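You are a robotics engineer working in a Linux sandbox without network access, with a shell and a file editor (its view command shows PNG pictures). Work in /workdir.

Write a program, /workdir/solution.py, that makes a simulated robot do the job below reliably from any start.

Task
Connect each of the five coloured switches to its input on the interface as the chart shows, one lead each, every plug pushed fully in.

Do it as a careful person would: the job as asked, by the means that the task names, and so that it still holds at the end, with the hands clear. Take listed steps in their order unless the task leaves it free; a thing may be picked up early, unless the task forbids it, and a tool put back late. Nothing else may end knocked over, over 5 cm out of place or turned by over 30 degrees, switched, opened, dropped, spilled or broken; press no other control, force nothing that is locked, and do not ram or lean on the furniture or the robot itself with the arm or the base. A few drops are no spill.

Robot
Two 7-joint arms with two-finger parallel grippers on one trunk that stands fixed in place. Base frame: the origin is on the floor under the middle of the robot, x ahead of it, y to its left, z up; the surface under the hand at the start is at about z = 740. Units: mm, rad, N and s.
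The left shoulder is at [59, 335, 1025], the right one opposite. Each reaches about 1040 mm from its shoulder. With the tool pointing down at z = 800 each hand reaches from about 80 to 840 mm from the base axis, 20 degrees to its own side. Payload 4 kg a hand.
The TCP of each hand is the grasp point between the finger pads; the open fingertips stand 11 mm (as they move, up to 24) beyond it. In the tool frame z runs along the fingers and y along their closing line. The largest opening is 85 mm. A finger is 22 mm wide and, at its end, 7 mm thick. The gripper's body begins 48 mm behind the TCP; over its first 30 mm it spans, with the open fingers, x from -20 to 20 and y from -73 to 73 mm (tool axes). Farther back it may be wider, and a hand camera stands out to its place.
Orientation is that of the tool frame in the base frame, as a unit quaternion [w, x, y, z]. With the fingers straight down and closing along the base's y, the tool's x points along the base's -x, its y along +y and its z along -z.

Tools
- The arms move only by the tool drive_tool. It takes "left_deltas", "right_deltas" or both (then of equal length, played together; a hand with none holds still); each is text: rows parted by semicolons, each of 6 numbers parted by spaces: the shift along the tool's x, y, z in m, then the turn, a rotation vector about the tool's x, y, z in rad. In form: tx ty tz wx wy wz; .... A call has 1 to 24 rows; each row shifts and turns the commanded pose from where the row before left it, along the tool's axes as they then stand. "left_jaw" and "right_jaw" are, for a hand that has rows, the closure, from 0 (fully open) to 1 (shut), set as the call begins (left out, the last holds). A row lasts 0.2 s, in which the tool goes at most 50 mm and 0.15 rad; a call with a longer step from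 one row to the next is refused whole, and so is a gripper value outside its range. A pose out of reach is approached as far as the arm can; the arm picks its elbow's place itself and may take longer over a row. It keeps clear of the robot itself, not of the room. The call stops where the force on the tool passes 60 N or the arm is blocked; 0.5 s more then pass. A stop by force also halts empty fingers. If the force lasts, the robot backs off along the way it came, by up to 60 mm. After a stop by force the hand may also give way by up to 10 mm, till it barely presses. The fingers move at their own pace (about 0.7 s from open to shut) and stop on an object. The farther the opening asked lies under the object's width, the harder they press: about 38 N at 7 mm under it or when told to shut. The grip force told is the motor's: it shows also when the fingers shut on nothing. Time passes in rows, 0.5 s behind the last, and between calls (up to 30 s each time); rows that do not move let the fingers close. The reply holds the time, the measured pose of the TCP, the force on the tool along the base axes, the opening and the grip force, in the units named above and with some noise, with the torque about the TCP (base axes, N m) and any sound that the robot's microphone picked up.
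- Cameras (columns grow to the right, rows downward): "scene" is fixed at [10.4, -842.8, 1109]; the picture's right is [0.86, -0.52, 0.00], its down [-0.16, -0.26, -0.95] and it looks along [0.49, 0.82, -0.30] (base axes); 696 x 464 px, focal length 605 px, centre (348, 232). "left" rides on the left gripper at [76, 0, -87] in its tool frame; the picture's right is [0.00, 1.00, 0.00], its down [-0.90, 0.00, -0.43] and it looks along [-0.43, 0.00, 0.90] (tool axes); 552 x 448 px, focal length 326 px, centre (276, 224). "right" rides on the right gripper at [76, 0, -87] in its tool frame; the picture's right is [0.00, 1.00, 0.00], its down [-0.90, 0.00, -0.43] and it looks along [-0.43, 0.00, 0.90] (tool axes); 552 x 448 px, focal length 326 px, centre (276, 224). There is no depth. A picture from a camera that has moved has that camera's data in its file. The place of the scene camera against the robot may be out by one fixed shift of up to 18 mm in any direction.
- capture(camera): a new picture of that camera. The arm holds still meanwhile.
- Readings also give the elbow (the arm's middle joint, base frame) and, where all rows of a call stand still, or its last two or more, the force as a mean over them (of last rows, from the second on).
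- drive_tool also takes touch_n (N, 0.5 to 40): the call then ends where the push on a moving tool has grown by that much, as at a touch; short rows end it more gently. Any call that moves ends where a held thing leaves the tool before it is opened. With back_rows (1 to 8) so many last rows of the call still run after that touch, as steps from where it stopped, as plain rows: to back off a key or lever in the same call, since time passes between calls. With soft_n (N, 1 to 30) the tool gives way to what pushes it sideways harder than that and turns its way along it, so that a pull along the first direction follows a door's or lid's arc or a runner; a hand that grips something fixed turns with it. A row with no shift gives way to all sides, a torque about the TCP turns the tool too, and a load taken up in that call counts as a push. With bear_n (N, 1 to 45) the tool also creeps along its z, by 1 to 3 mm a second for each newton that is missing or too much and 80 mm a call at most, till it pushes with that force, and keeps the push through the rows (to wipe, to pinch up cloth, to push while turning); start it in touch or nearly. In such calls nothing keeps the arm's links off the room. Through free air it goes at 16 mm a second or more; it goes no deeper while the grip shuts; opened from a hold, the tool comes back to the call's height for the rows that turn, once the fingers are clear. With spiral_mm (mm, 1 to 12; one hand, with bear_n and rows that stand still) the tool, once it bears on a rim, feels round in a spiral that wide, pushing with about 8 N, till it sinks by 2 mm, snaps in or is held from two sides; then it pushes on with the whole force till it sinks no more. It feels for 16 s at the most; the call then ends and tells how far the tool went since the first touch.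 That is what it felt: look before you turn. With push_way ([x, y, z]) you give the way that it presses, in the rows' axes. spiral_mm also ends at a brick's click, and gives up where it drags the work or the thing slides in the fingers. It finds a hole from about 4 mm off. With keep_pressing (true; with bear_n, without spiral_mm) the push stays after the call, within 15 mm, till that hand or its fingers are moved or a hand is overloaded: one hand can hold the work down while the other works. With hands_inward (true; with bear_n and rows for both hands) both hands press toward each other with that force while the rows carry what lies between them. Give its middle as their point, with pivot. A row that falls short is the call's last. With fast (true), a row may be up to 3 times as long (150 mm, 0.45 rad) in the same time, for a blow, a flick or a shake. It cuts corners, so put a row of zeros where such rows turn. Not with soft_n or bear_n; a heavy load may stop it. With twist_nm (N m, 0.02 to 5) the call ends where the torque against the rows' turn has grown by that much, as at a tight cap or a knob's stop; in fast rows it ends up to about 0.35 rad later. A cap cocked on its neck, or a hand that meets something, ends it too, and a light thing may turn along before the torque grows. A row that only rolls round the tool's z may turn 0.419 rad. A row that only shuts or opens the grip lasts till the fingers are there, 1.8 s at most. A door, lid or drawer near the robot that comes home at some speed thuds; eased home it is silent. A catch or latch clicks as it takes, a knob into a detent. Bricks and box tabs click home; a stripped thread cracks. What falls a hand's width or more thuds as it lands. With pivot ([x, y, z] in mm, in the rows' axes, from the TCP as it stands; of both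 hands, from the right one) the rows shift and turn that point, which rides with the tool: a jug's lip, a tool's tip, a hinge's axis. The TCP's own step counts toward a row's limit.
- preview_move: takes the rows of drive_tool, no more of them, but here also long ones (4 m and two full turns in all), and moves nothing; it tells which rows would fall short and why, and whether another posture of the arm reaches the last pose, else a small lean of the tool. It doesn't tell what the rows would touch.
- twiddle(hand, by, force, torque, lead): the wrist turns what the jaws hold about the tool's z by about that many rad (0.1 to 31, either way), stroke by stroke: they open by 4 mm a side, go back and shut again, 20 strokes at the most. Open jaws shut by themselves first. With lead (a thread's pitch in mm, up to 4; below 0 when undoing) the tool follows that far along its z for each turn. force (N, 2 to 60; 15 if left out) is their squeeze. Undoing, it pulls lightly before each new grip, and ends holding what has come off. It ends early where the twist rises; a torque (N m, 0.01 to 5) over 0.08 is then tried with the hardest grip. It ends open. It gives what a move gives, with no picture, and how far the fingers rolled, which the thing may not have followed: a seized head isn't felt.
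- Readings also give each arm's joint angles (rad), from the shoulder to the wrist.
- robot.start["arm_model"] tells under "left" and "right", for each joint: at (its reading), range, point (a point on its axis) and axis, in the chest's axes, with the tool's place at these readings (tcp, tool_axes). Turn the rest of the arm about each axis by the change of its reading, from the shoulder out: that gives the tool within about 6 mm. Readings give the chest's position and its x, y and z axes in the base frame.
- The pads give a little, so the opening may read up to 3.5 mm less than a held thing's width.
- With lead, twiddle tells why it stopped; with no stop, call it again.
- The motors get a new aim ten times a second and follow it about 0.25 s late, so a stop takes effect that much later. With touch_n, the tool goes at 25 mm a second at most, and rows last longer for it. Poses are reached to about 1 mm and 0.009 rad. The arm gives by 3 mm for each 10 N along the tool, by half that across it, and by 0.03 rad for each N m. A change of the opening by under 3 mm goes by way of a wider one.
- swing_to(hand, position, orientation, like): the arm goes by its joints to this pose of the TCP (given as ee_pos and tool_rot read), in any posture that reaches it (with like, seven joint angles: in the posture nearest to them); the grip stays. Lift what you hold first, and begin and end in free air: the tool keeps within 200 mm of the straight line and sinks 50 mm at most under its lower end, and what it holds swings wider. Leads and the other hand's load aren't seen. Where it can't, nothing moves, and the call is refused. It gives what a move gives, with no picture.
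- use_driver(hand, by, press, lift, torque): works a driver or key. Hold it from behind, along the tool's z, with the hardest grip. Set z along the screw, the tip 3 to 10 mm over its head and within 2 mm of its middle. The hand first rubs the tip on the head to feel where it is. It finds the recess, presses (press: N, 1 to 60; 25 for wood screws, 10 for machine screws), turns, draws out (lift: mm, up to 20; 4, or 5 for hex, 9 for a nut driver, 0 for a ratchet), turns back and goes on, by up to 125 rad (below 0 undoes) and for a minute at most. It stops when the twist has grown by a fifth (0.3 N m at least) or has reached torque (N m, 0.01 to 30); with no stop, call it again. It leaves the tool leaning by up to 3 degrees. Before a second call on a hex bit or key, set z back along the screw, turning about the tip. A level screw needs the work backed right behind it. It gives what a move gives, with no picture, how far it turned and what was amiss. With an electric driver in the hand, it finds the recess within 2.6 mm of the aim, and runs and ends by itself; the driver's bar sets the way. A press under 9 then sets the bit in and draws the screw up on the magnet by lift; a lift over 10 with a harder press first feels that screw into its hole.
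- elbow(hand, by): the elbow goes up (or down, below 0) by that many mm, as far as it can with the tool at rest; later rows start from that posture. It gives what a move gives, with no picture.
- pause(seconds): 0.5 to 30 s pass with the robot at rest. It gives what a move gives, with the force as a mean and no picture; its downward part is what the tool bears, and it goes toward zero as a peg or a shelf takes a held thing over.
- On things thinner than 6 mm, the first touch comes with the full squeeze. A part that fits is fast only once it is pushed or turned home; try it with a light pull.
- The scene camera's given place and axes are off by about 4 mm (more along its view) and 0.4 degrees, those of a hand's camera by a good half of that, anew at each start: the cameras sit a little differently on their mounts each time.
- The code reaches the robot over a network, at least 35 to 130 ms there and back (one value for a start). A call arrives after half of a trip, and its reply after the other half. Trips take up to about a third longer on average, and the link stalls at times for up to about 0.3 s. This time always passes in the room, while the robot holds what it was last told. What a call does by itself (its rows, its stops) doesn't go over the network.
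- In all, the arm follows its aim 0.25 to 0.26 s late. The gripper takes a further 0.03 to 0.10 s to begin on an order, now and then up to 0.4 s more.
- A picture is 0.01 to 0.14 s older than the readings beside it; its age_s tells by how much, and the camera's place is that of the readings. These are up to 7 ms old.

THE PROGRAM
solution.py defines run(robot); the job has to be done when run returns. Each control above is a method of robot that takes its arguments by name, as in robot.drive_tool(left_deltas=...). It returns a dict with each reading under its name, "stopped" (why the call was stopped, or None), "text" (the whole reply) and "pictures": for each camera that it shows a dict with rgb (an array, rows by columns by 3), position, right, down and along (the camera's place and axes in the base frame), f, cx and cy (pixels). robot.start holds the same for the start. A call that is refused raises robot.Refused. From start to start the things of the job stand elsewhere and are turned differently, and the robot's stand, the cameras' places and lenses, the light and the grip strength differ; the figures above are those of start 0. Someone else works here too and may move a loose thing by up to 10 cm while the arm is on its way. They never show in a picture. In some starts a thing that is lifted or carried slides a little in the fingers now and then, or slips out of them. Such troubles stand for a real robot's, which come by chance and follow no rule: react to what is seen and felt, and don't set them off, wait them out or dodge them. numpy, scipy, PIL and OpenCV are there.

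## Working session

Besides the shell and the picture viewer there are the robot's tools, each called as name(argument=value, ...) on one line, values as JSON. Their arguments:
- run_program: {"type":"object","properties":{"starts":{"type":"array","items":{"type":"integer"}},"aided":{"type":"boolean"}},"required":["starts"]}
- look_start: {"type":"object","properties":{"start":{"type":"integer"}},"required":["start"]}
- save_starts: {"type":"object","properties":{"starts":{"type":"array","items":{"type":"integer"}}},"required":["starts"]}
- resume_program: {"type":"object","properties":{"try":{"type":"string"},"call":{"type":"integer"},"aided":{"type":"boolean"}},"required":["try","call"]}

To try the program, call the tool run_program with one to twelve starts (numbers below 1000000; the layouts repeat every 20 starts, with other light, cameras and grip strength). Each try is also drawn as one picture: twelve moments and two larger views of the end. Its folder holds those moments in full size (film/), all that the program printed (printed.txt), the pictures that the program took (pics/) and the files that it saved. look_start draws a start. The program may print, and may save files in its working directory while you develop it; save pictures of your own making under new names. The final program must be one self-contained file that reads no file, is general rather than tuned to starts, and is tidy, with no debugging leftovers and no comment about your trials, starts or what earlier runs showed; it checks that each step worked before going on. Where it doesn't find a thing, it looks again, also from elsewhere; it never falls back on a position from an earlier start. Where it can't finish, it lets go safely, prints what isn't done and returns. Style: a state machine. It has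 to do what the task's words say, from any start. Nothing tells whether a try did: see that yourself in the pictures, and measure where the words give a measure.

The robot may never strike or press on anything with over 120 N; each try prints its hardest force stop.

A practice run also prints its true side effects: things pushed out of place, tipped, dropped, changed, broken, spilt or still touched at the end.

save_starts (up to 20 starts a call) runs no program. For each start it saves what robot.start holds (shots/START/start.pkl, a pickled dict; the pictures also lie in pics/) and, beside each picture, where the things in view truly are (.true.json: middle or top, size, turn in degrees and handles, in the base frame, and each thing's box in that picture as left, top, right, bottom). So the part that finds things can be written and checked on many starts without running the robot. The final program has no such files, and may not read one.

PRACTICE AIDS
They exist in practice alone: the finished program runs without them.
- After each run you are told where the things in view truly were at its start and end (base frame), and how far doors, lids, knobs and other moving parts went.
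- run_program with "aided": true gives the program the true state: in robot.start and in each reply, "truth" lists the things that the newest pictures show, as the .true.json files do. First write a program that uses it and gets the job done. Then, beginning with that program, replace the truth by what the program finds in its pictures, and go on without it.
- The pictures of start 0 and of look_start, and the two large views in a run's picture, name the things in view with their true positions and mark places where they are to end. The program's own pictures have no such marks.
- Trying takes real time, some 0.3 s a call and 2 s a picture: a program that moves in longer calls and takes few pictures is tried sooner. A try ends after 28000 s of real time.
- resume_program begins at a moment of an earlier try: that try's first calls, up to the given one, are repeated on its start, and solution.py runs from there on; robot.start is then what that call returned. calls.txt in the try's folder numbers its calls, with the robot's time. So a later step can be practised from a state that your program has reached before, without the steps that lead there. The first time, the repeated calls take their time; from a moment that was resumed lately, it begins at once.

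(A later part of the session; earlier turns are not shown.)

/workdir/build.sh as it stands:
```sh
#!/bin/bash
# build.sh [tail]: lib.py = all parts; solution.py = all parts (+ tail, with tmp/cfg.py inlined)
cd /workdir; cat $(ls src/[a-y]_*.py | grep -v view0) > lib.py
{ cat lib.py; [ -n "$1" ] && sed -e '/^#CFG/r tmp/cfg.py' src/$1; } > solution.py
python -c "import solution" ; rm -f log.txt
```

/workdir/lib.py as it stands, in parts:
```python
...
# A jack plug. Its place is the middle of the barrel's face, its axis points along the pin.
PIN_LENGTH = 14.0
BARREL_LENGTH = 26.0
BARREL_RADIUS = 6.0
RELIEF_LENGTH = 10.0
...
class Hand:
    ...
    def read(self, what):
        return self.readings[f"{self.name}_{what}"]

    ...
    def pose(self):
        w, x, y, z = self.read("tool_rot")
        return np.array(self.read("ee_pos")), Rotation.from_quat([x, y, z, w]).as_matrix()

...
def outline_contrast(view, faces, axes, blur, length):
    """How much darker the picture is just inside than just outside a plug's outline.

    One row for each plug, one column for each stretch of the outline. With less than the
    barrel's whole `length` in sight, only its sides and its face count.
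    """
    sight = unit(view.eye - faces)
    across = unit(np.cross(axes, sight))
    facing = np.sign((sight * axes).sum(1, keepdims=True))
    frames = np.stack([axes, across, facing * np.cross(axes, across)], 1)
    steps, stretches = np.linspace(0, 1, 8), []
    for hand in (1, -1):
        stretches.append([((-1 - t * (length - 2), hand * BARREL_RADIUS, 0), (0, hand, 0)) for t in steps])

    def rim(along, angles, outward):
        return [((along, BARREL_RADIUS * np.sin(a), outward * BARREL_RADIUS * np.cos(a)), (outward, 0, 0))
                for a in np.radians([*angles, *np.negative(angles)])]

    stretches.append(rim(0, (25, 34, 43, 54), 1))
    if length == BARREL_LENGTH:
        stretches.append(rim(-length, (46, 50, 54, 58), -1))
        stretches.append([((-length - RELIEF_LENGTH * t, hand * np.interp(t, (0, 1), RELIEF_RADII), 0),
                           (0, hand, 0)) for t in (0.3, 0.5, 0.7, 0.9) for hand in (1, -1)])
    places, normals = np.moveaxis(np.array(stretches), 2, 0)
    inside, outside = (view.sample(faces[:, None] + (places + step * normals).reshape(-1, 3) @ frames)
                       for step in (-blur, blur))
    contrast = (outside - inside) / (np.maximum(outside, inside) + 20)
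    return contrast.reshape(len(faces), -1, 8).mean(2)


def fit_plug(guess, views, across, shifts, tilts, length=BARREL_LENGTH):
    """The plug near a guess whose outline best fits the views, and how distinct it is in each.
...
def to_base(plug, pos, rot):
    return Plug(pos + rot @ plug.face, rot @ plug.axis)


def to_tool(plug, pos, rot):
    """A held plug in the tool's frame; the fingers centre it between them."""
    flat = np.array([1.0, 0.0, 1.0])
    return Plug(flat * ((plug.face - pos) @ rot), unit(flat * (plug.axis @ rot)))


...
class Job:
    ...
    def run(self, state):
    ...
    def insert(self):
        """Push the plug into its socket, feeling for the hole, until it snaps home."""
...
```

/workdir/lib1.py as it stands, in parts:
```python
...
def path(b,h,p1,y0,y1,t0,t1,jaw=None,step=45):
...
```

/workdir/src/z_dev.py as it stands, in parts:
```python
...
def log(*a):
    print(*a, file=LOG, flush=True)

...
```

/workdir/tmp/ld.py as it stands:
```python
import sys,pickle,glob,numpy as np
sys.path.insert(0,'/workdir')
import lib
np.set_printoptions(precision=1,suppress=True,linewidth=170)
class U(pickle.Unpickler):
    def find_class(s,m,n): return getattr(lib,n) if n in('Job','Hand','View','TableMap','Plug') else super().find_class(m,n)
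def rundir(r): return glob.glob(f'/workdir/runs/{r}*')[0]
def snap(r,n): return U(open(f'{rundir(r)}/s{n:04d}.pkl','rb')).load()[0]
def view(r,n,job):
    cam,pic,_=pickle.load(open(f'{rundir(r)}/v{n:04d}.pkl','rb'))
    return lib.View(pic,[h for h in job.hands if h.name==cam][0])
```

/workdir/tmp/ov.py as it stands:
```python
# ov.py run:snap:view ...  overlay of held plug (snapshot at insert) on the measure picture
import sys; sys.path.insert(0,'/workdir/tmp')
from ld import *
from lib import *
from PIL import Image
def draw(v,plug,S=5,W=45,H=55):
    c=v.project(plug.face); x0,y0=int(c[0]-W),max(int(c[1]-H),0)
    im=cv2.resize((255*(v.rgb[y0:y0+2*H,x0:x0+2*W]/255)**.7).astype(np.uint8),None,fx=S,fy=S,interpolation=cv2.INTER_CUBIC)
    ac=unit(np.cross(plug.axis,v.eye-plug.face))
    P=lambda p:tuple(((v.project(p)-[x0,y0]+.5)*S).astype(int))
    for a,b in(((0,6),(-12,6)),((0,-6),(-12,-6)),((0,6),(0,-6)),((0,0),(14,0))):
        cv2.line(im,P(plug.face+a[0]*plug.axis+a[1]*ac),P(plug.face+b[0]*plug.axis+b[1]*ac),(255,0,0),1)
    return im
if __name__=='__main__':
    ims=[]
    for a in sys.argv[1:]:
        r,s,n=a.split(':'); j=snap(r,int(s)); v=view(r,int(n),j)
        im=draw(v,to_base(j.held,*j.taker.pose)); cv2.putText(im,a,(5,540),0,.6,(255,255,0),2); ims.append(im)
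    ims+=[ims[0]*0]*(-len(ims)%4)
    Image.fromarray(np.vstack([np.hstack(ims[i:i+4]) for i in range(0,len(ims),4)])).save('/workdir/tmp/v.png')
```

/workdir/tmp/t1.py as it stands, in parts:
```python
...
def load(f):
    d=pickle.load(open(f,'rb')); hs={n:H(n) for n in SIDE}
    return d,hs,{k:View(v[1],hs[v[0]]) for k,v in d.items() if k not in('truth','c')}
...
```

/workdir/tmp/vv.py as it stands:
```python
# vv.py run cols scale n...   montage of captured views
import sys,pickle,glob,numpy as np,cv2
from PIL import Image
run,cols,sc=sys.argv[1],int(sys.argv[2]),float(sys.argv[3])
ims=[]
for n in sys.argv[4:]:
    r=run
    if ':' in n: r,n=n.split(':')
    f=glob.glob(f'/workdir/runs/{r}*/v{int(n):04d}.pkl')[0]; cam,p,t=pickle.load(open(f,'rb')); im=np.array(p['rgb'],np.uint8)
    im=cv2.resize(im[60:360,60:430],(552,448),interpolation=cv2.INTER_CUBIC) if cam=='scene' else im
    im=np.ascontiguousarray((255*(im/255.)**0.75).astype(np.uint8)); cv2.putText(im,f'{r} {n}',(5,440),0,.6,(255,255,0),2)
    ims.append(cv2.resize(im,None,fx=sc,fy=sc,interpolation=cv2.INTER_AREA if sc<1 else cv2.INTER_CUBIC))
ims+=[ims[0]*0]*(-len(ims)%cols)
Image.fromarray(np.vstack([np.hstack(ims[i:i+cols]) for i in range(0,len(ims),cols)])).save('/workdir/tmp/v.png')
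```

View /workdir/tmp/v.png

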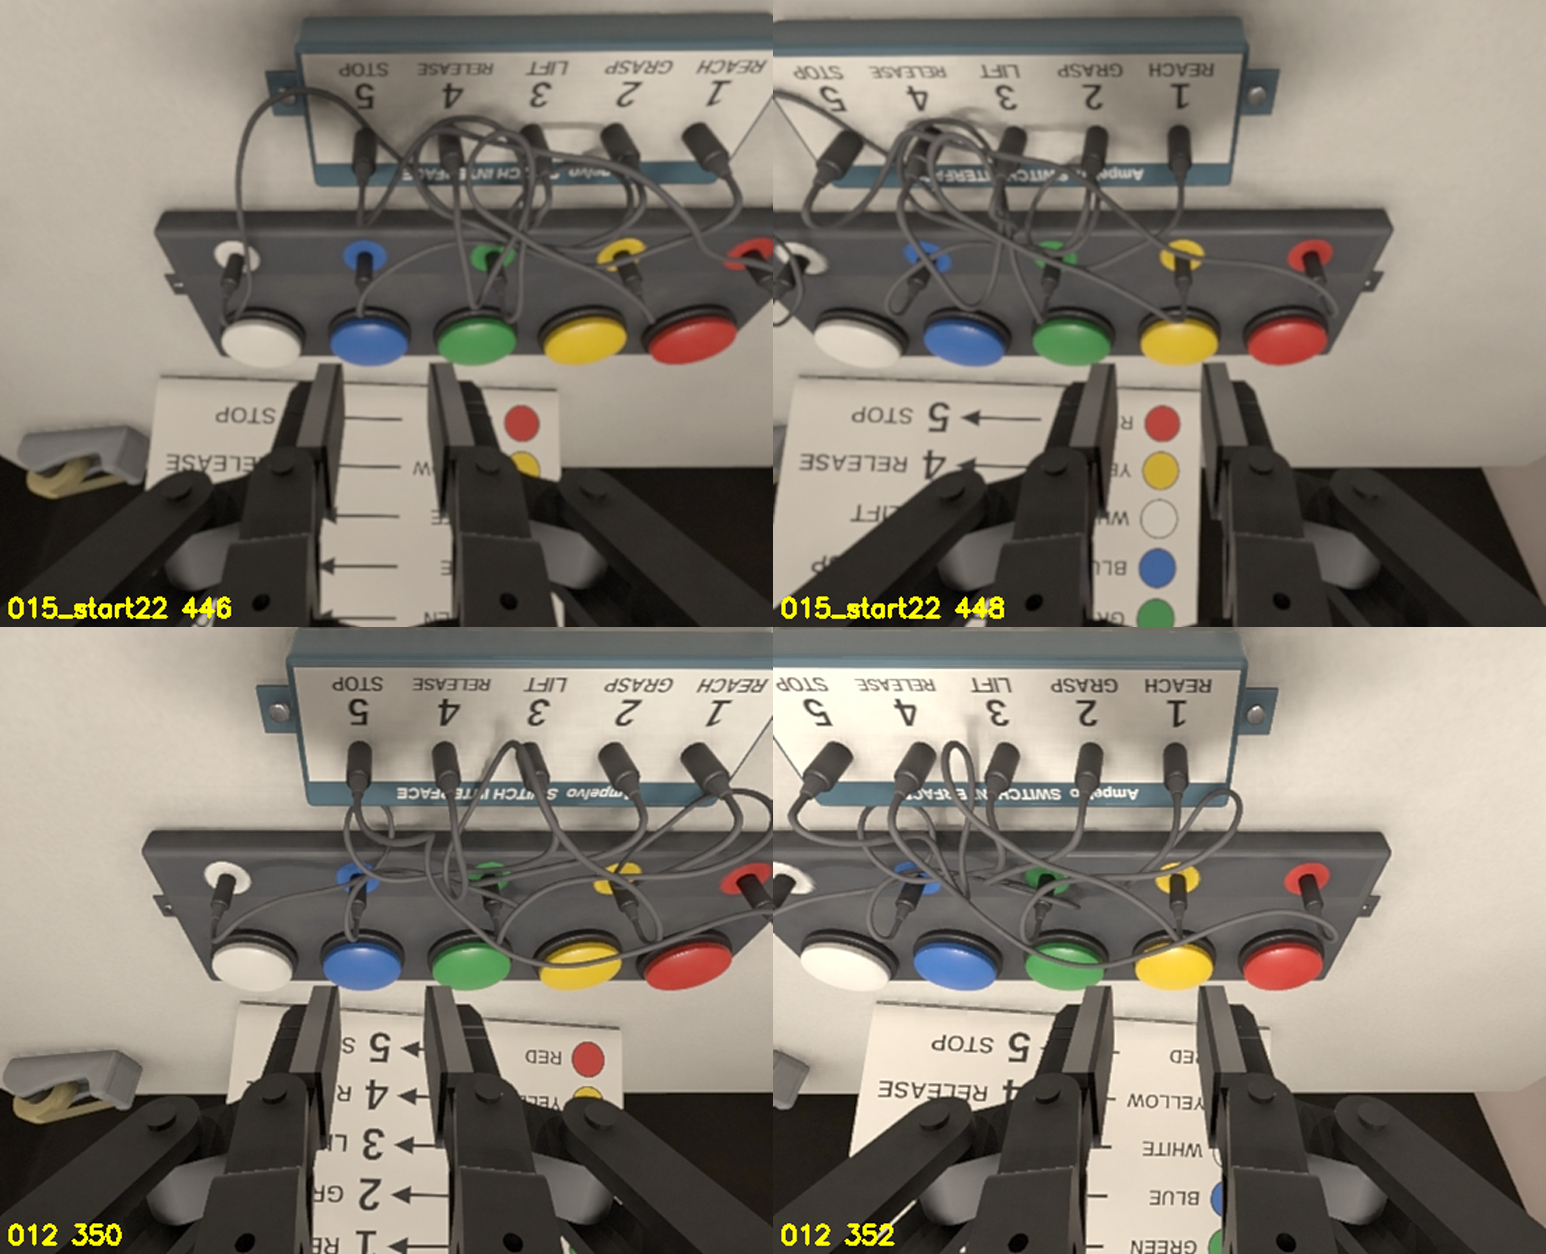

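```bash
cd /workdir && python tmp/vv.py 015_start37 2 1.4 341 449 392 272; sed -n '/== hand_over @331/,/== find_other_end @349/p' runs/015_start37/log.txt | cut -c1-220
```

```text
== hand_over @331 real 1333 red input held (array([ 1. ,  0. , 18.8]), np.float64(-91.1)) spot [ 393.2 -440.   746. ]
  [332] t583 r [ 377.4 -244.2  932.8] F [ 0.  -1.  -0.5] gap 12.1 33 q [-0.4  0.4  0.   2.1 -0.8  1.1  2.5]   
  [333] t585 l [ 379.8 -154.2  997.1] F [-0.3 -1.3  0.2] gap 34.9 0 q [ 0.2  0.5 -0.8  1.8 -0.4  0.4  1.2]   
  [334] t586 l [ 378.9 -202.4  945.1] F [1.7 0.2 0.1] gap 34.9 0 q [ 0.3  0.7 -0.7  1.8 -0.4  0.3  1.2]   
  [335] t587 l [ 377.4 -204.2  946.2] F [-1.1  0.3 -0.3] gap 34.9 0 q [ 0.3  0.7 -0.7  1.8 -0.4  0.3  1.2]   
  [336] t589 l [ 378.  -203.4  946.3] F [-1.8 -1.2  0.7] gap 12.3 34 q [ 0.3  0.7 -0.7  1.8 -0.4  0.3  1.2]   
  [337] t590 r [ 377.7 -243.8  932.9] F [ 0.2  0.5 -0.4] gap 35.2 0 q [-0.4  0.4  0.   2.1 -0.8  1.1  2.5]   
  [338] t591 r [ 377.3 -278.1  967.9] F [ 0.1 -0.4  0.2] gap 35.2 0 q [-0.4  0.4  0.1  2.  -0.7  1.3  2.5]   
== measure @338 real 1361 red input held (array([ 0.5,  0. , 37.4]), np.float64(1.1)) spot [ 393.2 -440.   746. ]
  [339] t595 l [ 379.3 -203.4  946.4] F [0.6 0.5 0.2] gap 12.3 34 q [ 0.2  0.8 -1.   1.8  0.3  0.3  2.1]   
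  [340] t596 r [ 376.8 -305.8  913.8] F [-0.6  0.4  0.3] gap 35.2 0 q [-0.5  0.7  0.1  1.9 -0.7  1.4  2.5]   
  [341] capture right
  fit [ 378.3 -228.6  921.1] yaw -91 rise -45.1 moved [-0.3  1.2  1.2] turned 0.9 c [0.71]
  [342] t598 r [ 433.3 -462.7 1017.3] F [ 0.3 -0.1  0.8] gap 35.2 0 q [-0.2  0.2  0.2  1.7 -0.   1.2  2. ]   
== insert @342 real 1382 red input held (array([ 0.7, -0. , 35.5]), np.float64(0.3)) spot [ 393.2 -440.   746. ]
  [343] t600 l [ 414.4 -201.4  920. ] F [-0.1 -0.2  0.2] gap 12.3 34 q [ 0.8  1.  -0.5  0.9  0.4  1.4  1.9]   
  [344] t601 l [ 415.  -201.6  829.1] F [-0.2 -0.5  0.4] gap 12.3 34 q [ 0.8  1.  -0.5  1.   0.5  1.2  1.9]   
  [345] t606 l [ 413.2 -200.5  826.6] F [-1.1 -0.7 -0.5] gap 12.3 33 q [ 0.8  1.  -0.5  1.   0.5  1.2  1.9]   
  push face-socket [0.5 0.7 0.1] True [' [-0.1, -0.1, -6.0]']
  [346] t610 l [ 414.4 -200.4  809.9] F [ 1.3 -1.   0.5] gap 12.3 34 q [ 0.8  1.1 -0.5  1.   0.5  1.2  1.9] {'bear_n': 20.0} stopped in row 2 (left hand): it sank and bears again, or is held from two sides; the commanded
  [347] t611 l [ 414.1 -199.7  809.2] F [-1.5  0.2  0.7] gap 24.3 0 q [ 0.8  1.1 -0.5  1.   0.5  1.2  1.9]   
  [348] t613 l [ 413.4 -200.7  966.8] F [ 0.  -0.1 -0.1] gap 24.3 0 q [ 0.8  0.9 -0.5  0.7  0.4  1.6  2. ]   ['heard: pop']
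  [349] t616 l [ 436.2  209.4 1018.4] F [ 0.5 -0.5  0.4] gap 24.3 0 q [ 0.1  0.3 -0.3  1.7  0.1  1.2  1.2]   ['heard: thud']
== find_other_end @349 real 1444 red switch held (array([ 0.7, -0. , 35.5]), np.float64(0.3)) spot [ 393.2 -440.   746. ]
```

View /workdir/tmp/v.png

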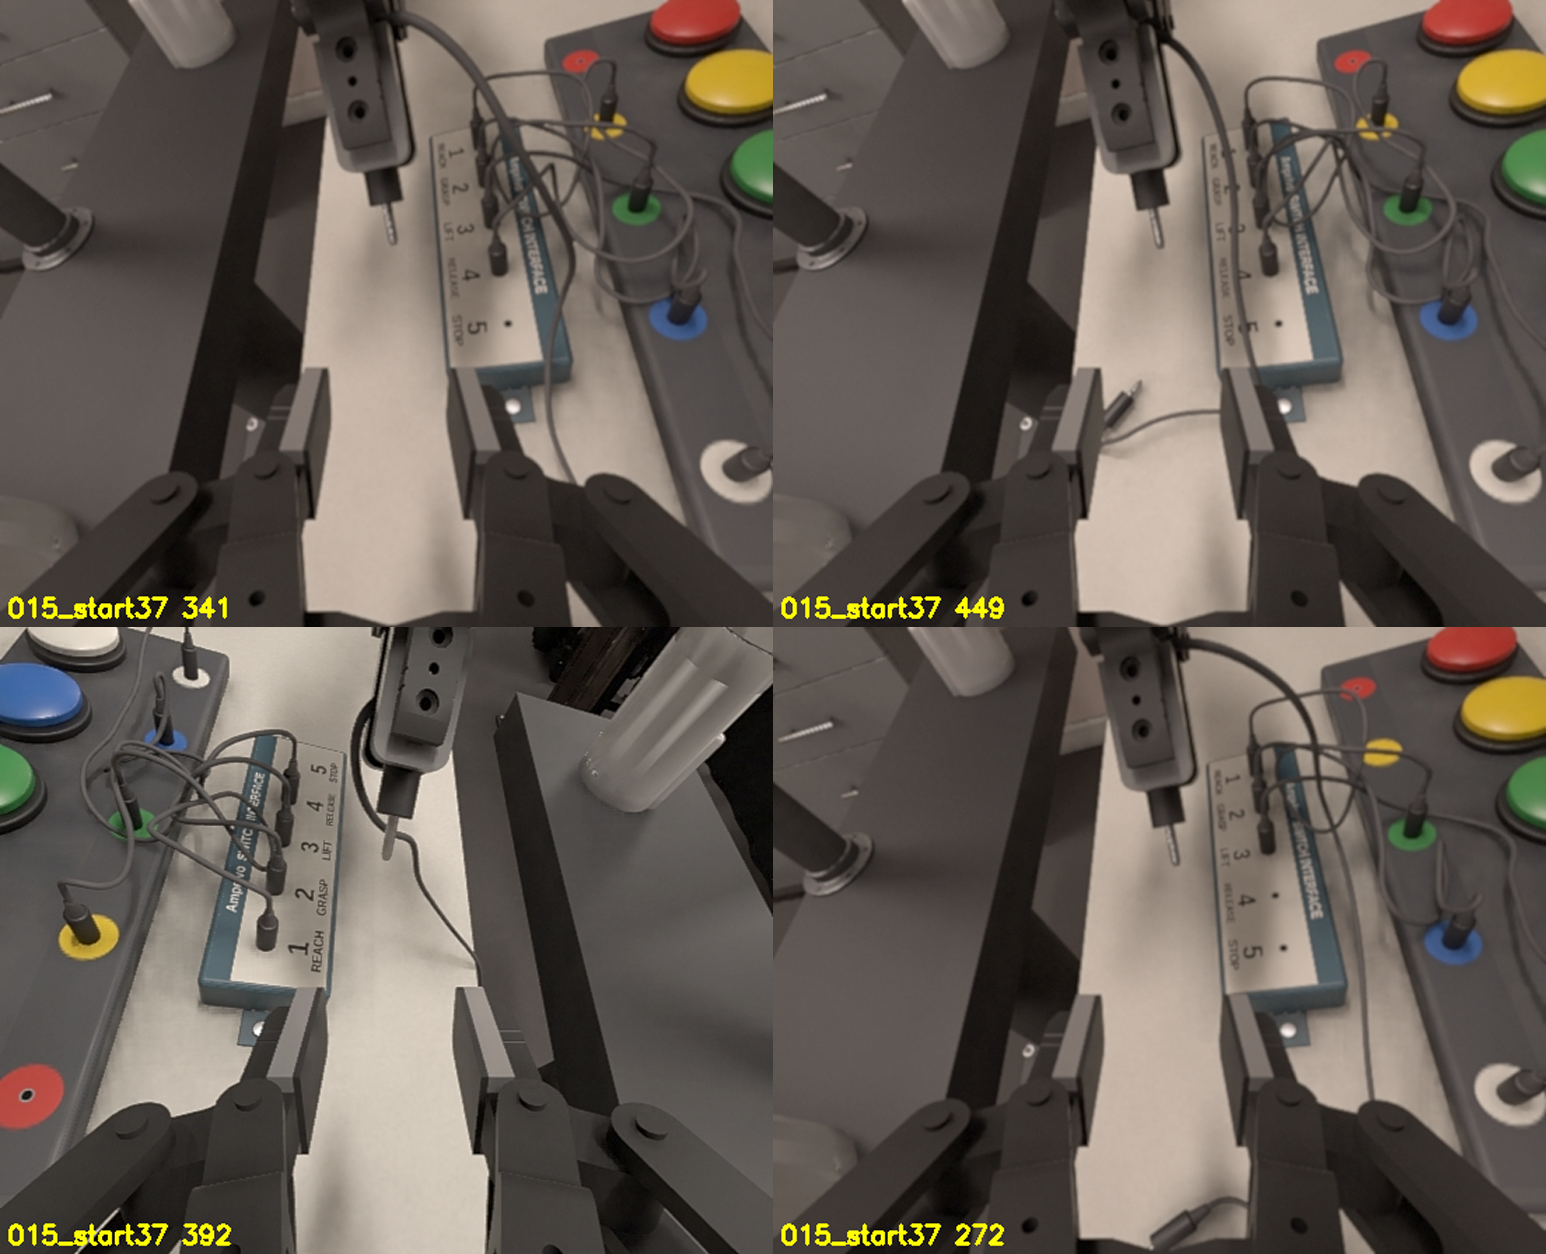

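```bash
cd /workdir && cat > tmp/mm.py <<'E'
# mm.py run... : crops of the first measure picture of each plug
import sys,re,glob,pickle,numpy as np,cv2
from PIL import Image
ims=[]
for r in sys.argv[1:]:
    d=glob.glob(f'/workdir/runs/{r}*')[0]; st=None
    for l in open(d+'/log.txt'):
        if l.startswith('=='): st=l.split()
        m=re.match(r'\s+\[(\d+)\] capture',l)
        if m and st and st[1]=='measure':
            cam,p,_=pickle.load(open(f'{d}/v{int(m[1]):04d}.pkl','rb')); im=np.array(p['rgb'],np.uint8)[:230,166:386]
            im=np.ascontiguousarray((255*(im/255.)**0.6).astype(np.uint8)); cv2.putText(im,f'{r[-2:]} {m[1]} {st[5]} {st[6][:2]}',(3,222),0,.45,(255,255,0),1); ims.append(im); st=None
ims+=[ims[0]*0]*(-len(ims)%8)
Image.fromarray(np.vstack([np.hstack(ims[i:i+8]) for i in range(0,len(ims),8)])).save('/workdir/tmp/v.png')
E
python tmp/mm.py 012 015_start22 015_start37
```

```text
(no output)
```

View /workdir/tmp/v.png

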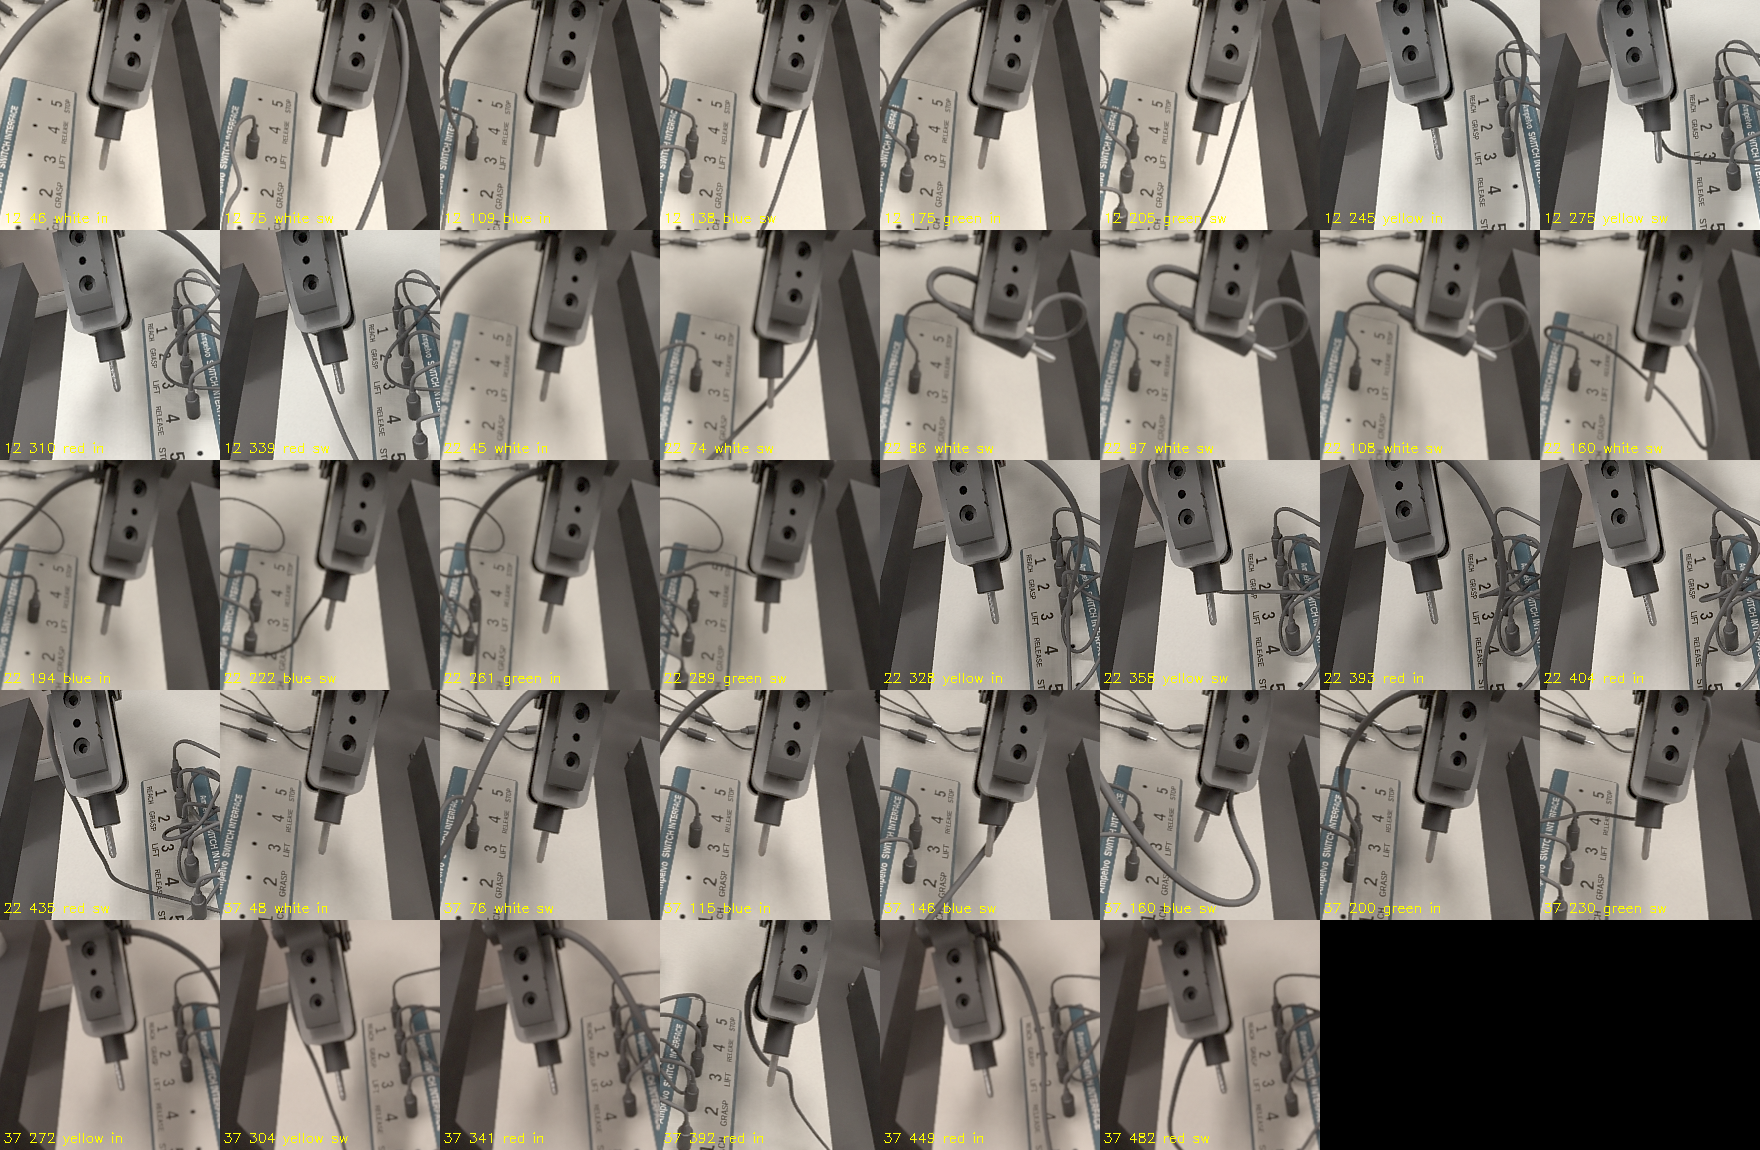

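```bash
cd /workdir && grep -h -E "push face" runs/0{09,10,11,12,13,14,15,16}*/log.txt | sed -E 's/.*(True|False)/\1/' | tr '\n' ' ' | fold -w 200; cat > tmp/t10.py <<'E'
import sys; sys.path.insert(0,'/workdir/tmp')
from ld import *
import lib,re
from lib import *
from ov import draw
from PIL import Image
def cases(runs):
    for r in runs:
        d=rundir(r); st=None; ns=[]
        for l in open(d+'/log.txt'):
            if l.startswith('=='):
                w=l.split()
                if st and st[1]=='measure' and w[1]=='insert': yield r,int(st[2][1:]),int(w[2][1:]),ns
                st=w; ns=[]
            m=re.match(r'\s+\[(\d+)\] capture',l)
            if m: ns.append(int(m[1]))
if __name__=='__main__':
    ims=[]
    for r,s0,s1,ns in cases(sys.argv[1:]):
        a,b=snap(r,s0),snap(r,s1); v=view(r,ns[0],b); pose=b.taker.pose
        p,c=fit_plug(to_base(a.held,*pose),[v],pose[1][:,0],(5,6,0),(15,0),length=9); h=to_tool(p,*pose)
        ang=lambda h:np.degrees(np.arctan2(h.axis[0],h.axis[2])).round(1); tip=lambda h:(h.face+14*h.axis)[[0,2]]
        print(r,ns[0],'old',tip(b.held),ang(b.held),'new',tip(h),ang(h),round(c[0],2))
        im=draw(v,p,S=3,W=36,H=48); cv2.putText(im,f'{r[-2:]} {ns[0]} {c[0]:.2f}',(5,280),0,.5,(255,255,0),1); ims.append(im)
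    ims+=[ims[0]*0]*(-len(ims)%9)
    Image.fromarray(np.vstack([np.hstack(ims[i:i+9]) for i in range(0,len(ims),9)])).save('/workdir/tmp/v.png')
E
python - <<'E'
import re
p='/workdir/src/e_plugs.py'; s=open(p).read()
s=s.replace("""    barrel's whole `length` in sight, only its sides and its face count.
""","""    barrel's whole `length` in sight, its sides, its face and the pin count.
""")
s=s.replace("""                           (0, hand, 0)) for t in (0.3, 0.5, 0.7, 0.9) for hand in (1, -1)])
""","""                           (0, hand, 0)) for t in (0.3, 0.5, 0.7, 0.9) for hand in (1, -1)])
    else:
        stretches.append([((PIN_LENGTH * t, hand * PIN_RADIUS, 0), (0, hand, 0))
                          for t in (0.35, 0.5, 0.65, 0.8) for hand in (1, -1)])
""")
s=s.replace("""    return contrast.reshape(len(faces), -1, 8).mean(2)
""","""    contrast = contrast.reshape(len(faces), -1, 8)
    if length != BARREL_LENGTH:         # the shiny pin may be brighter or darker than its ground
        contrast[:, 3] = 3 * np.minimum(np.abs(contrast[:, 3]), 0.25)
    return contrast.mean(2)
""")
open(p,'w').write(s)
p='/workdir/src/a_head.py'; s=open(p).read()
s=s.replace("PIN_LENGTH = 14.0\n","PIN_LENGTH = 14.0\nPIN_RADIUS = 1.75\n")
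open(p,'w').write(s)
E
./build.sh z_dev.py; python tmp/t10.py 012 015_start22 015_start37
```

```text
True [': [0.3, 0.1, -11.4]'] True [': [0.1, 0.1, -16.6]'] True ['[-0.3, -0.6, -17.1]'] True [' [0.2, -0.1, -16.3]'] True [' [0.2, -0.1, -12.1]'] True [' [0.6, -0.7, -21.6]'] True ['h: [0.0, 0.0, -9.9]
'] True [' [-0.7, 0.0, -10.9]'] True [': [0.0, -0.1, -9.4]'] True [' [0.8, -0.4, -13.6]'] True ['h: [0.6, 0.2, -6.0]'] True ['[-0.4, -0.8, -12.7]'] True ['h: [0.0, 0.4, -6.0]'] True [' [0.3, -0.9, -13
.1]'] True ['h: [0.0, 0.5, -5.7]'] True [': [0.5, -0.1, -5.5]'] True [': [0.3, -0.1, -6.0]'] True ['h: [0.2, 0.1, -6.3]'] True [': [-0.2, 0.1, -5.9]'] False ['[-2.3, -0.3, -21.4]'] True ['[-1.0, -0.9,
 -13.0]'] True ['h: [0.1, 0.0, -5.8]'] True ['h: [0.3, 0.4, -5.6]'] True ['h: [0.1, 0.0, -5.8]'] True [' [-0.1, -0.2, -5.8]'] True ['h: [0.1, 0.2, -5.9]'] True [': [0.4, -0.1, -6.0]'] False [' [-1.0, 
-0.5, -3.5]'] True [': [0.5, -0.5, -3.2]'] True [': [0.0, -0.2, -5.7]'] True [': [-0.3, 0.5, -6.0]'] True [' [-1.0, 0.9, -13.3]'] True [': [0.1, -0.1, -5.6]'] False [' [-6.0, -2.0, -5.0]'] True [': [0
.0, 0.1, -12.5]'] True [' [1.7, -1.2, -13.4]'] True ['[-0.1, -0.2, -12.4]'] True [': [0.0, -0.1, -5.5]'] True [': [0.3, -0.5, -5.9]'] True [' [-0.1, -0.1, -6.0]'] True [': [0.2, -0.2, -5.7]'] True ['h
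: [0.1, 0.0, -5.8]'] False ['-1.2, -11.6, -15.3]'] False ['ch: [0.6, 0.4, 0.0]'] 012 46 old [-0.2 51. ] 0.1 new [-0.1 51.1] 0.6 0.72
012 75 old [ 0.6 49.8] 0.4 new [ 0.6 49.8] 0.3 0.76
012 109 old [-0.5 50.1] 0.5 new [-0.5 50.1] 0.5 0.73
012 138 old [ 1.1 50.3] 0.8 new [ 1.  50.1] 1.1 0.76
012 175 old [-0.3 50.6] 0.4 new [-0.4 50.6] 0.6 0.72
012 205 old [ 0.5 51.2] 0.6 new [ 0.6 51.2] 0.7 0.75
012 245 old [-0.9 49.9] -0.3 new [-0.9 50. ] -0.0 0.74
012 275 old [-0.4 50.8] -4.6 new [-0.7 50.8] -5.6 0.76
012 310 old [-0.8 51. ] 0.1 new [-0.6 51.3] 0.6 0.72
012 339 old [ 0.5 52.4] 1.3 new [ 0.4 52.6] 0.8 0.71
015_start22 45 old [ 0.1 49.7] -0.6 new [ 0.  49.8] -0.6 0.73
015_start22 74 old [-3.1 53.9] -10.1 new [-2.9 53.7] -10.3 0.7
015_start22 160 old [-1.  49.2] 0.4 new [-0.7 49.4] 0.7 0.75
015_start22 194 old [ 0.7 49.3] -0.0 new [ 0.5 49.2] -0.1 0.73
015_start22 222 old [ 0.4 49.7] -0.1 new [ 0.4 49.7] -0.1 0.76
015_start22 261 old [ 0.3 49.9] -2.1 new [ 0.  49.8] -2.0 0.73
015_start22 289 old [-2.1 48.6] -6.6 new [-2.  48.7] -6.6 0.75
015_start22 328 old [ 0.8 51.1] 0.6 new [ 0.4 51.2] 0.5 0.73
015_start22 358 old [-2.7 50.6] -4.9 new [-2.6 50.7] -5.0 0.76
015_start22 393 old [ 0.5 52.1] 0.3 new [ 0.3 52.1] 0.3 0.71
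015_start22 404 old [-1.6 51.6] -3.4 new [-1.5 51.6] -3.3 0.72
015_start22 435 old [-0.2 51.7] 0.4 new [ 0.1 51.7] 0.4 0.76
015_start37 48 old [ 1.4 50.3] 0.5 new [ 1.4 50.4] 0.4 0.71
015_start37 76 old [ 0.9 49.4] 0.8 new [ 1.  49.4] 1.0 0.74
015_start37 115 old [-0.1 49.6] 0.1 new [-0.  49.7] 0.3 0.72
015_start37 146 old [ 2.7 49.6] 6.5 new [-0.1 49.2] -1.5 0.54
015_start37 160 old [ 6.9 47.9] 8.4 new [ 7.1 47.6] 8.9 0.48
015_start37 200 old [-0.  49.1] -0.2 new [ 0.1 49.1] -0.2 0.73
015_start37 230 old [-1.4 49.1] -5.7 new [-1.5 49. ] -5.7 0.68
015_start37 272 old [ 0.7 50.1] -0.7 new [ 1.1 50.1] 0.7 0.65
015_start37 304 old [-0.3 51.5] 0.0 new [-0.5 51.5] -0.6 0.71
015_start37 341 old [ 0.8 49.5] 0.3 new [ 1.4 49.6] 2.0 0.66
015_start37 392 old [ 1.  51.9] -0.1 new [ 1.  51.8] 0.1 0.71
015_start37 449 old [ 0.6 50.6] 0.6 new [ 0.9 50.6] 1.2 0.66
015_start37 482 old [ 1.8 51.6] 1.7 new [ 1.6 51.6] 0.9 0.73
```

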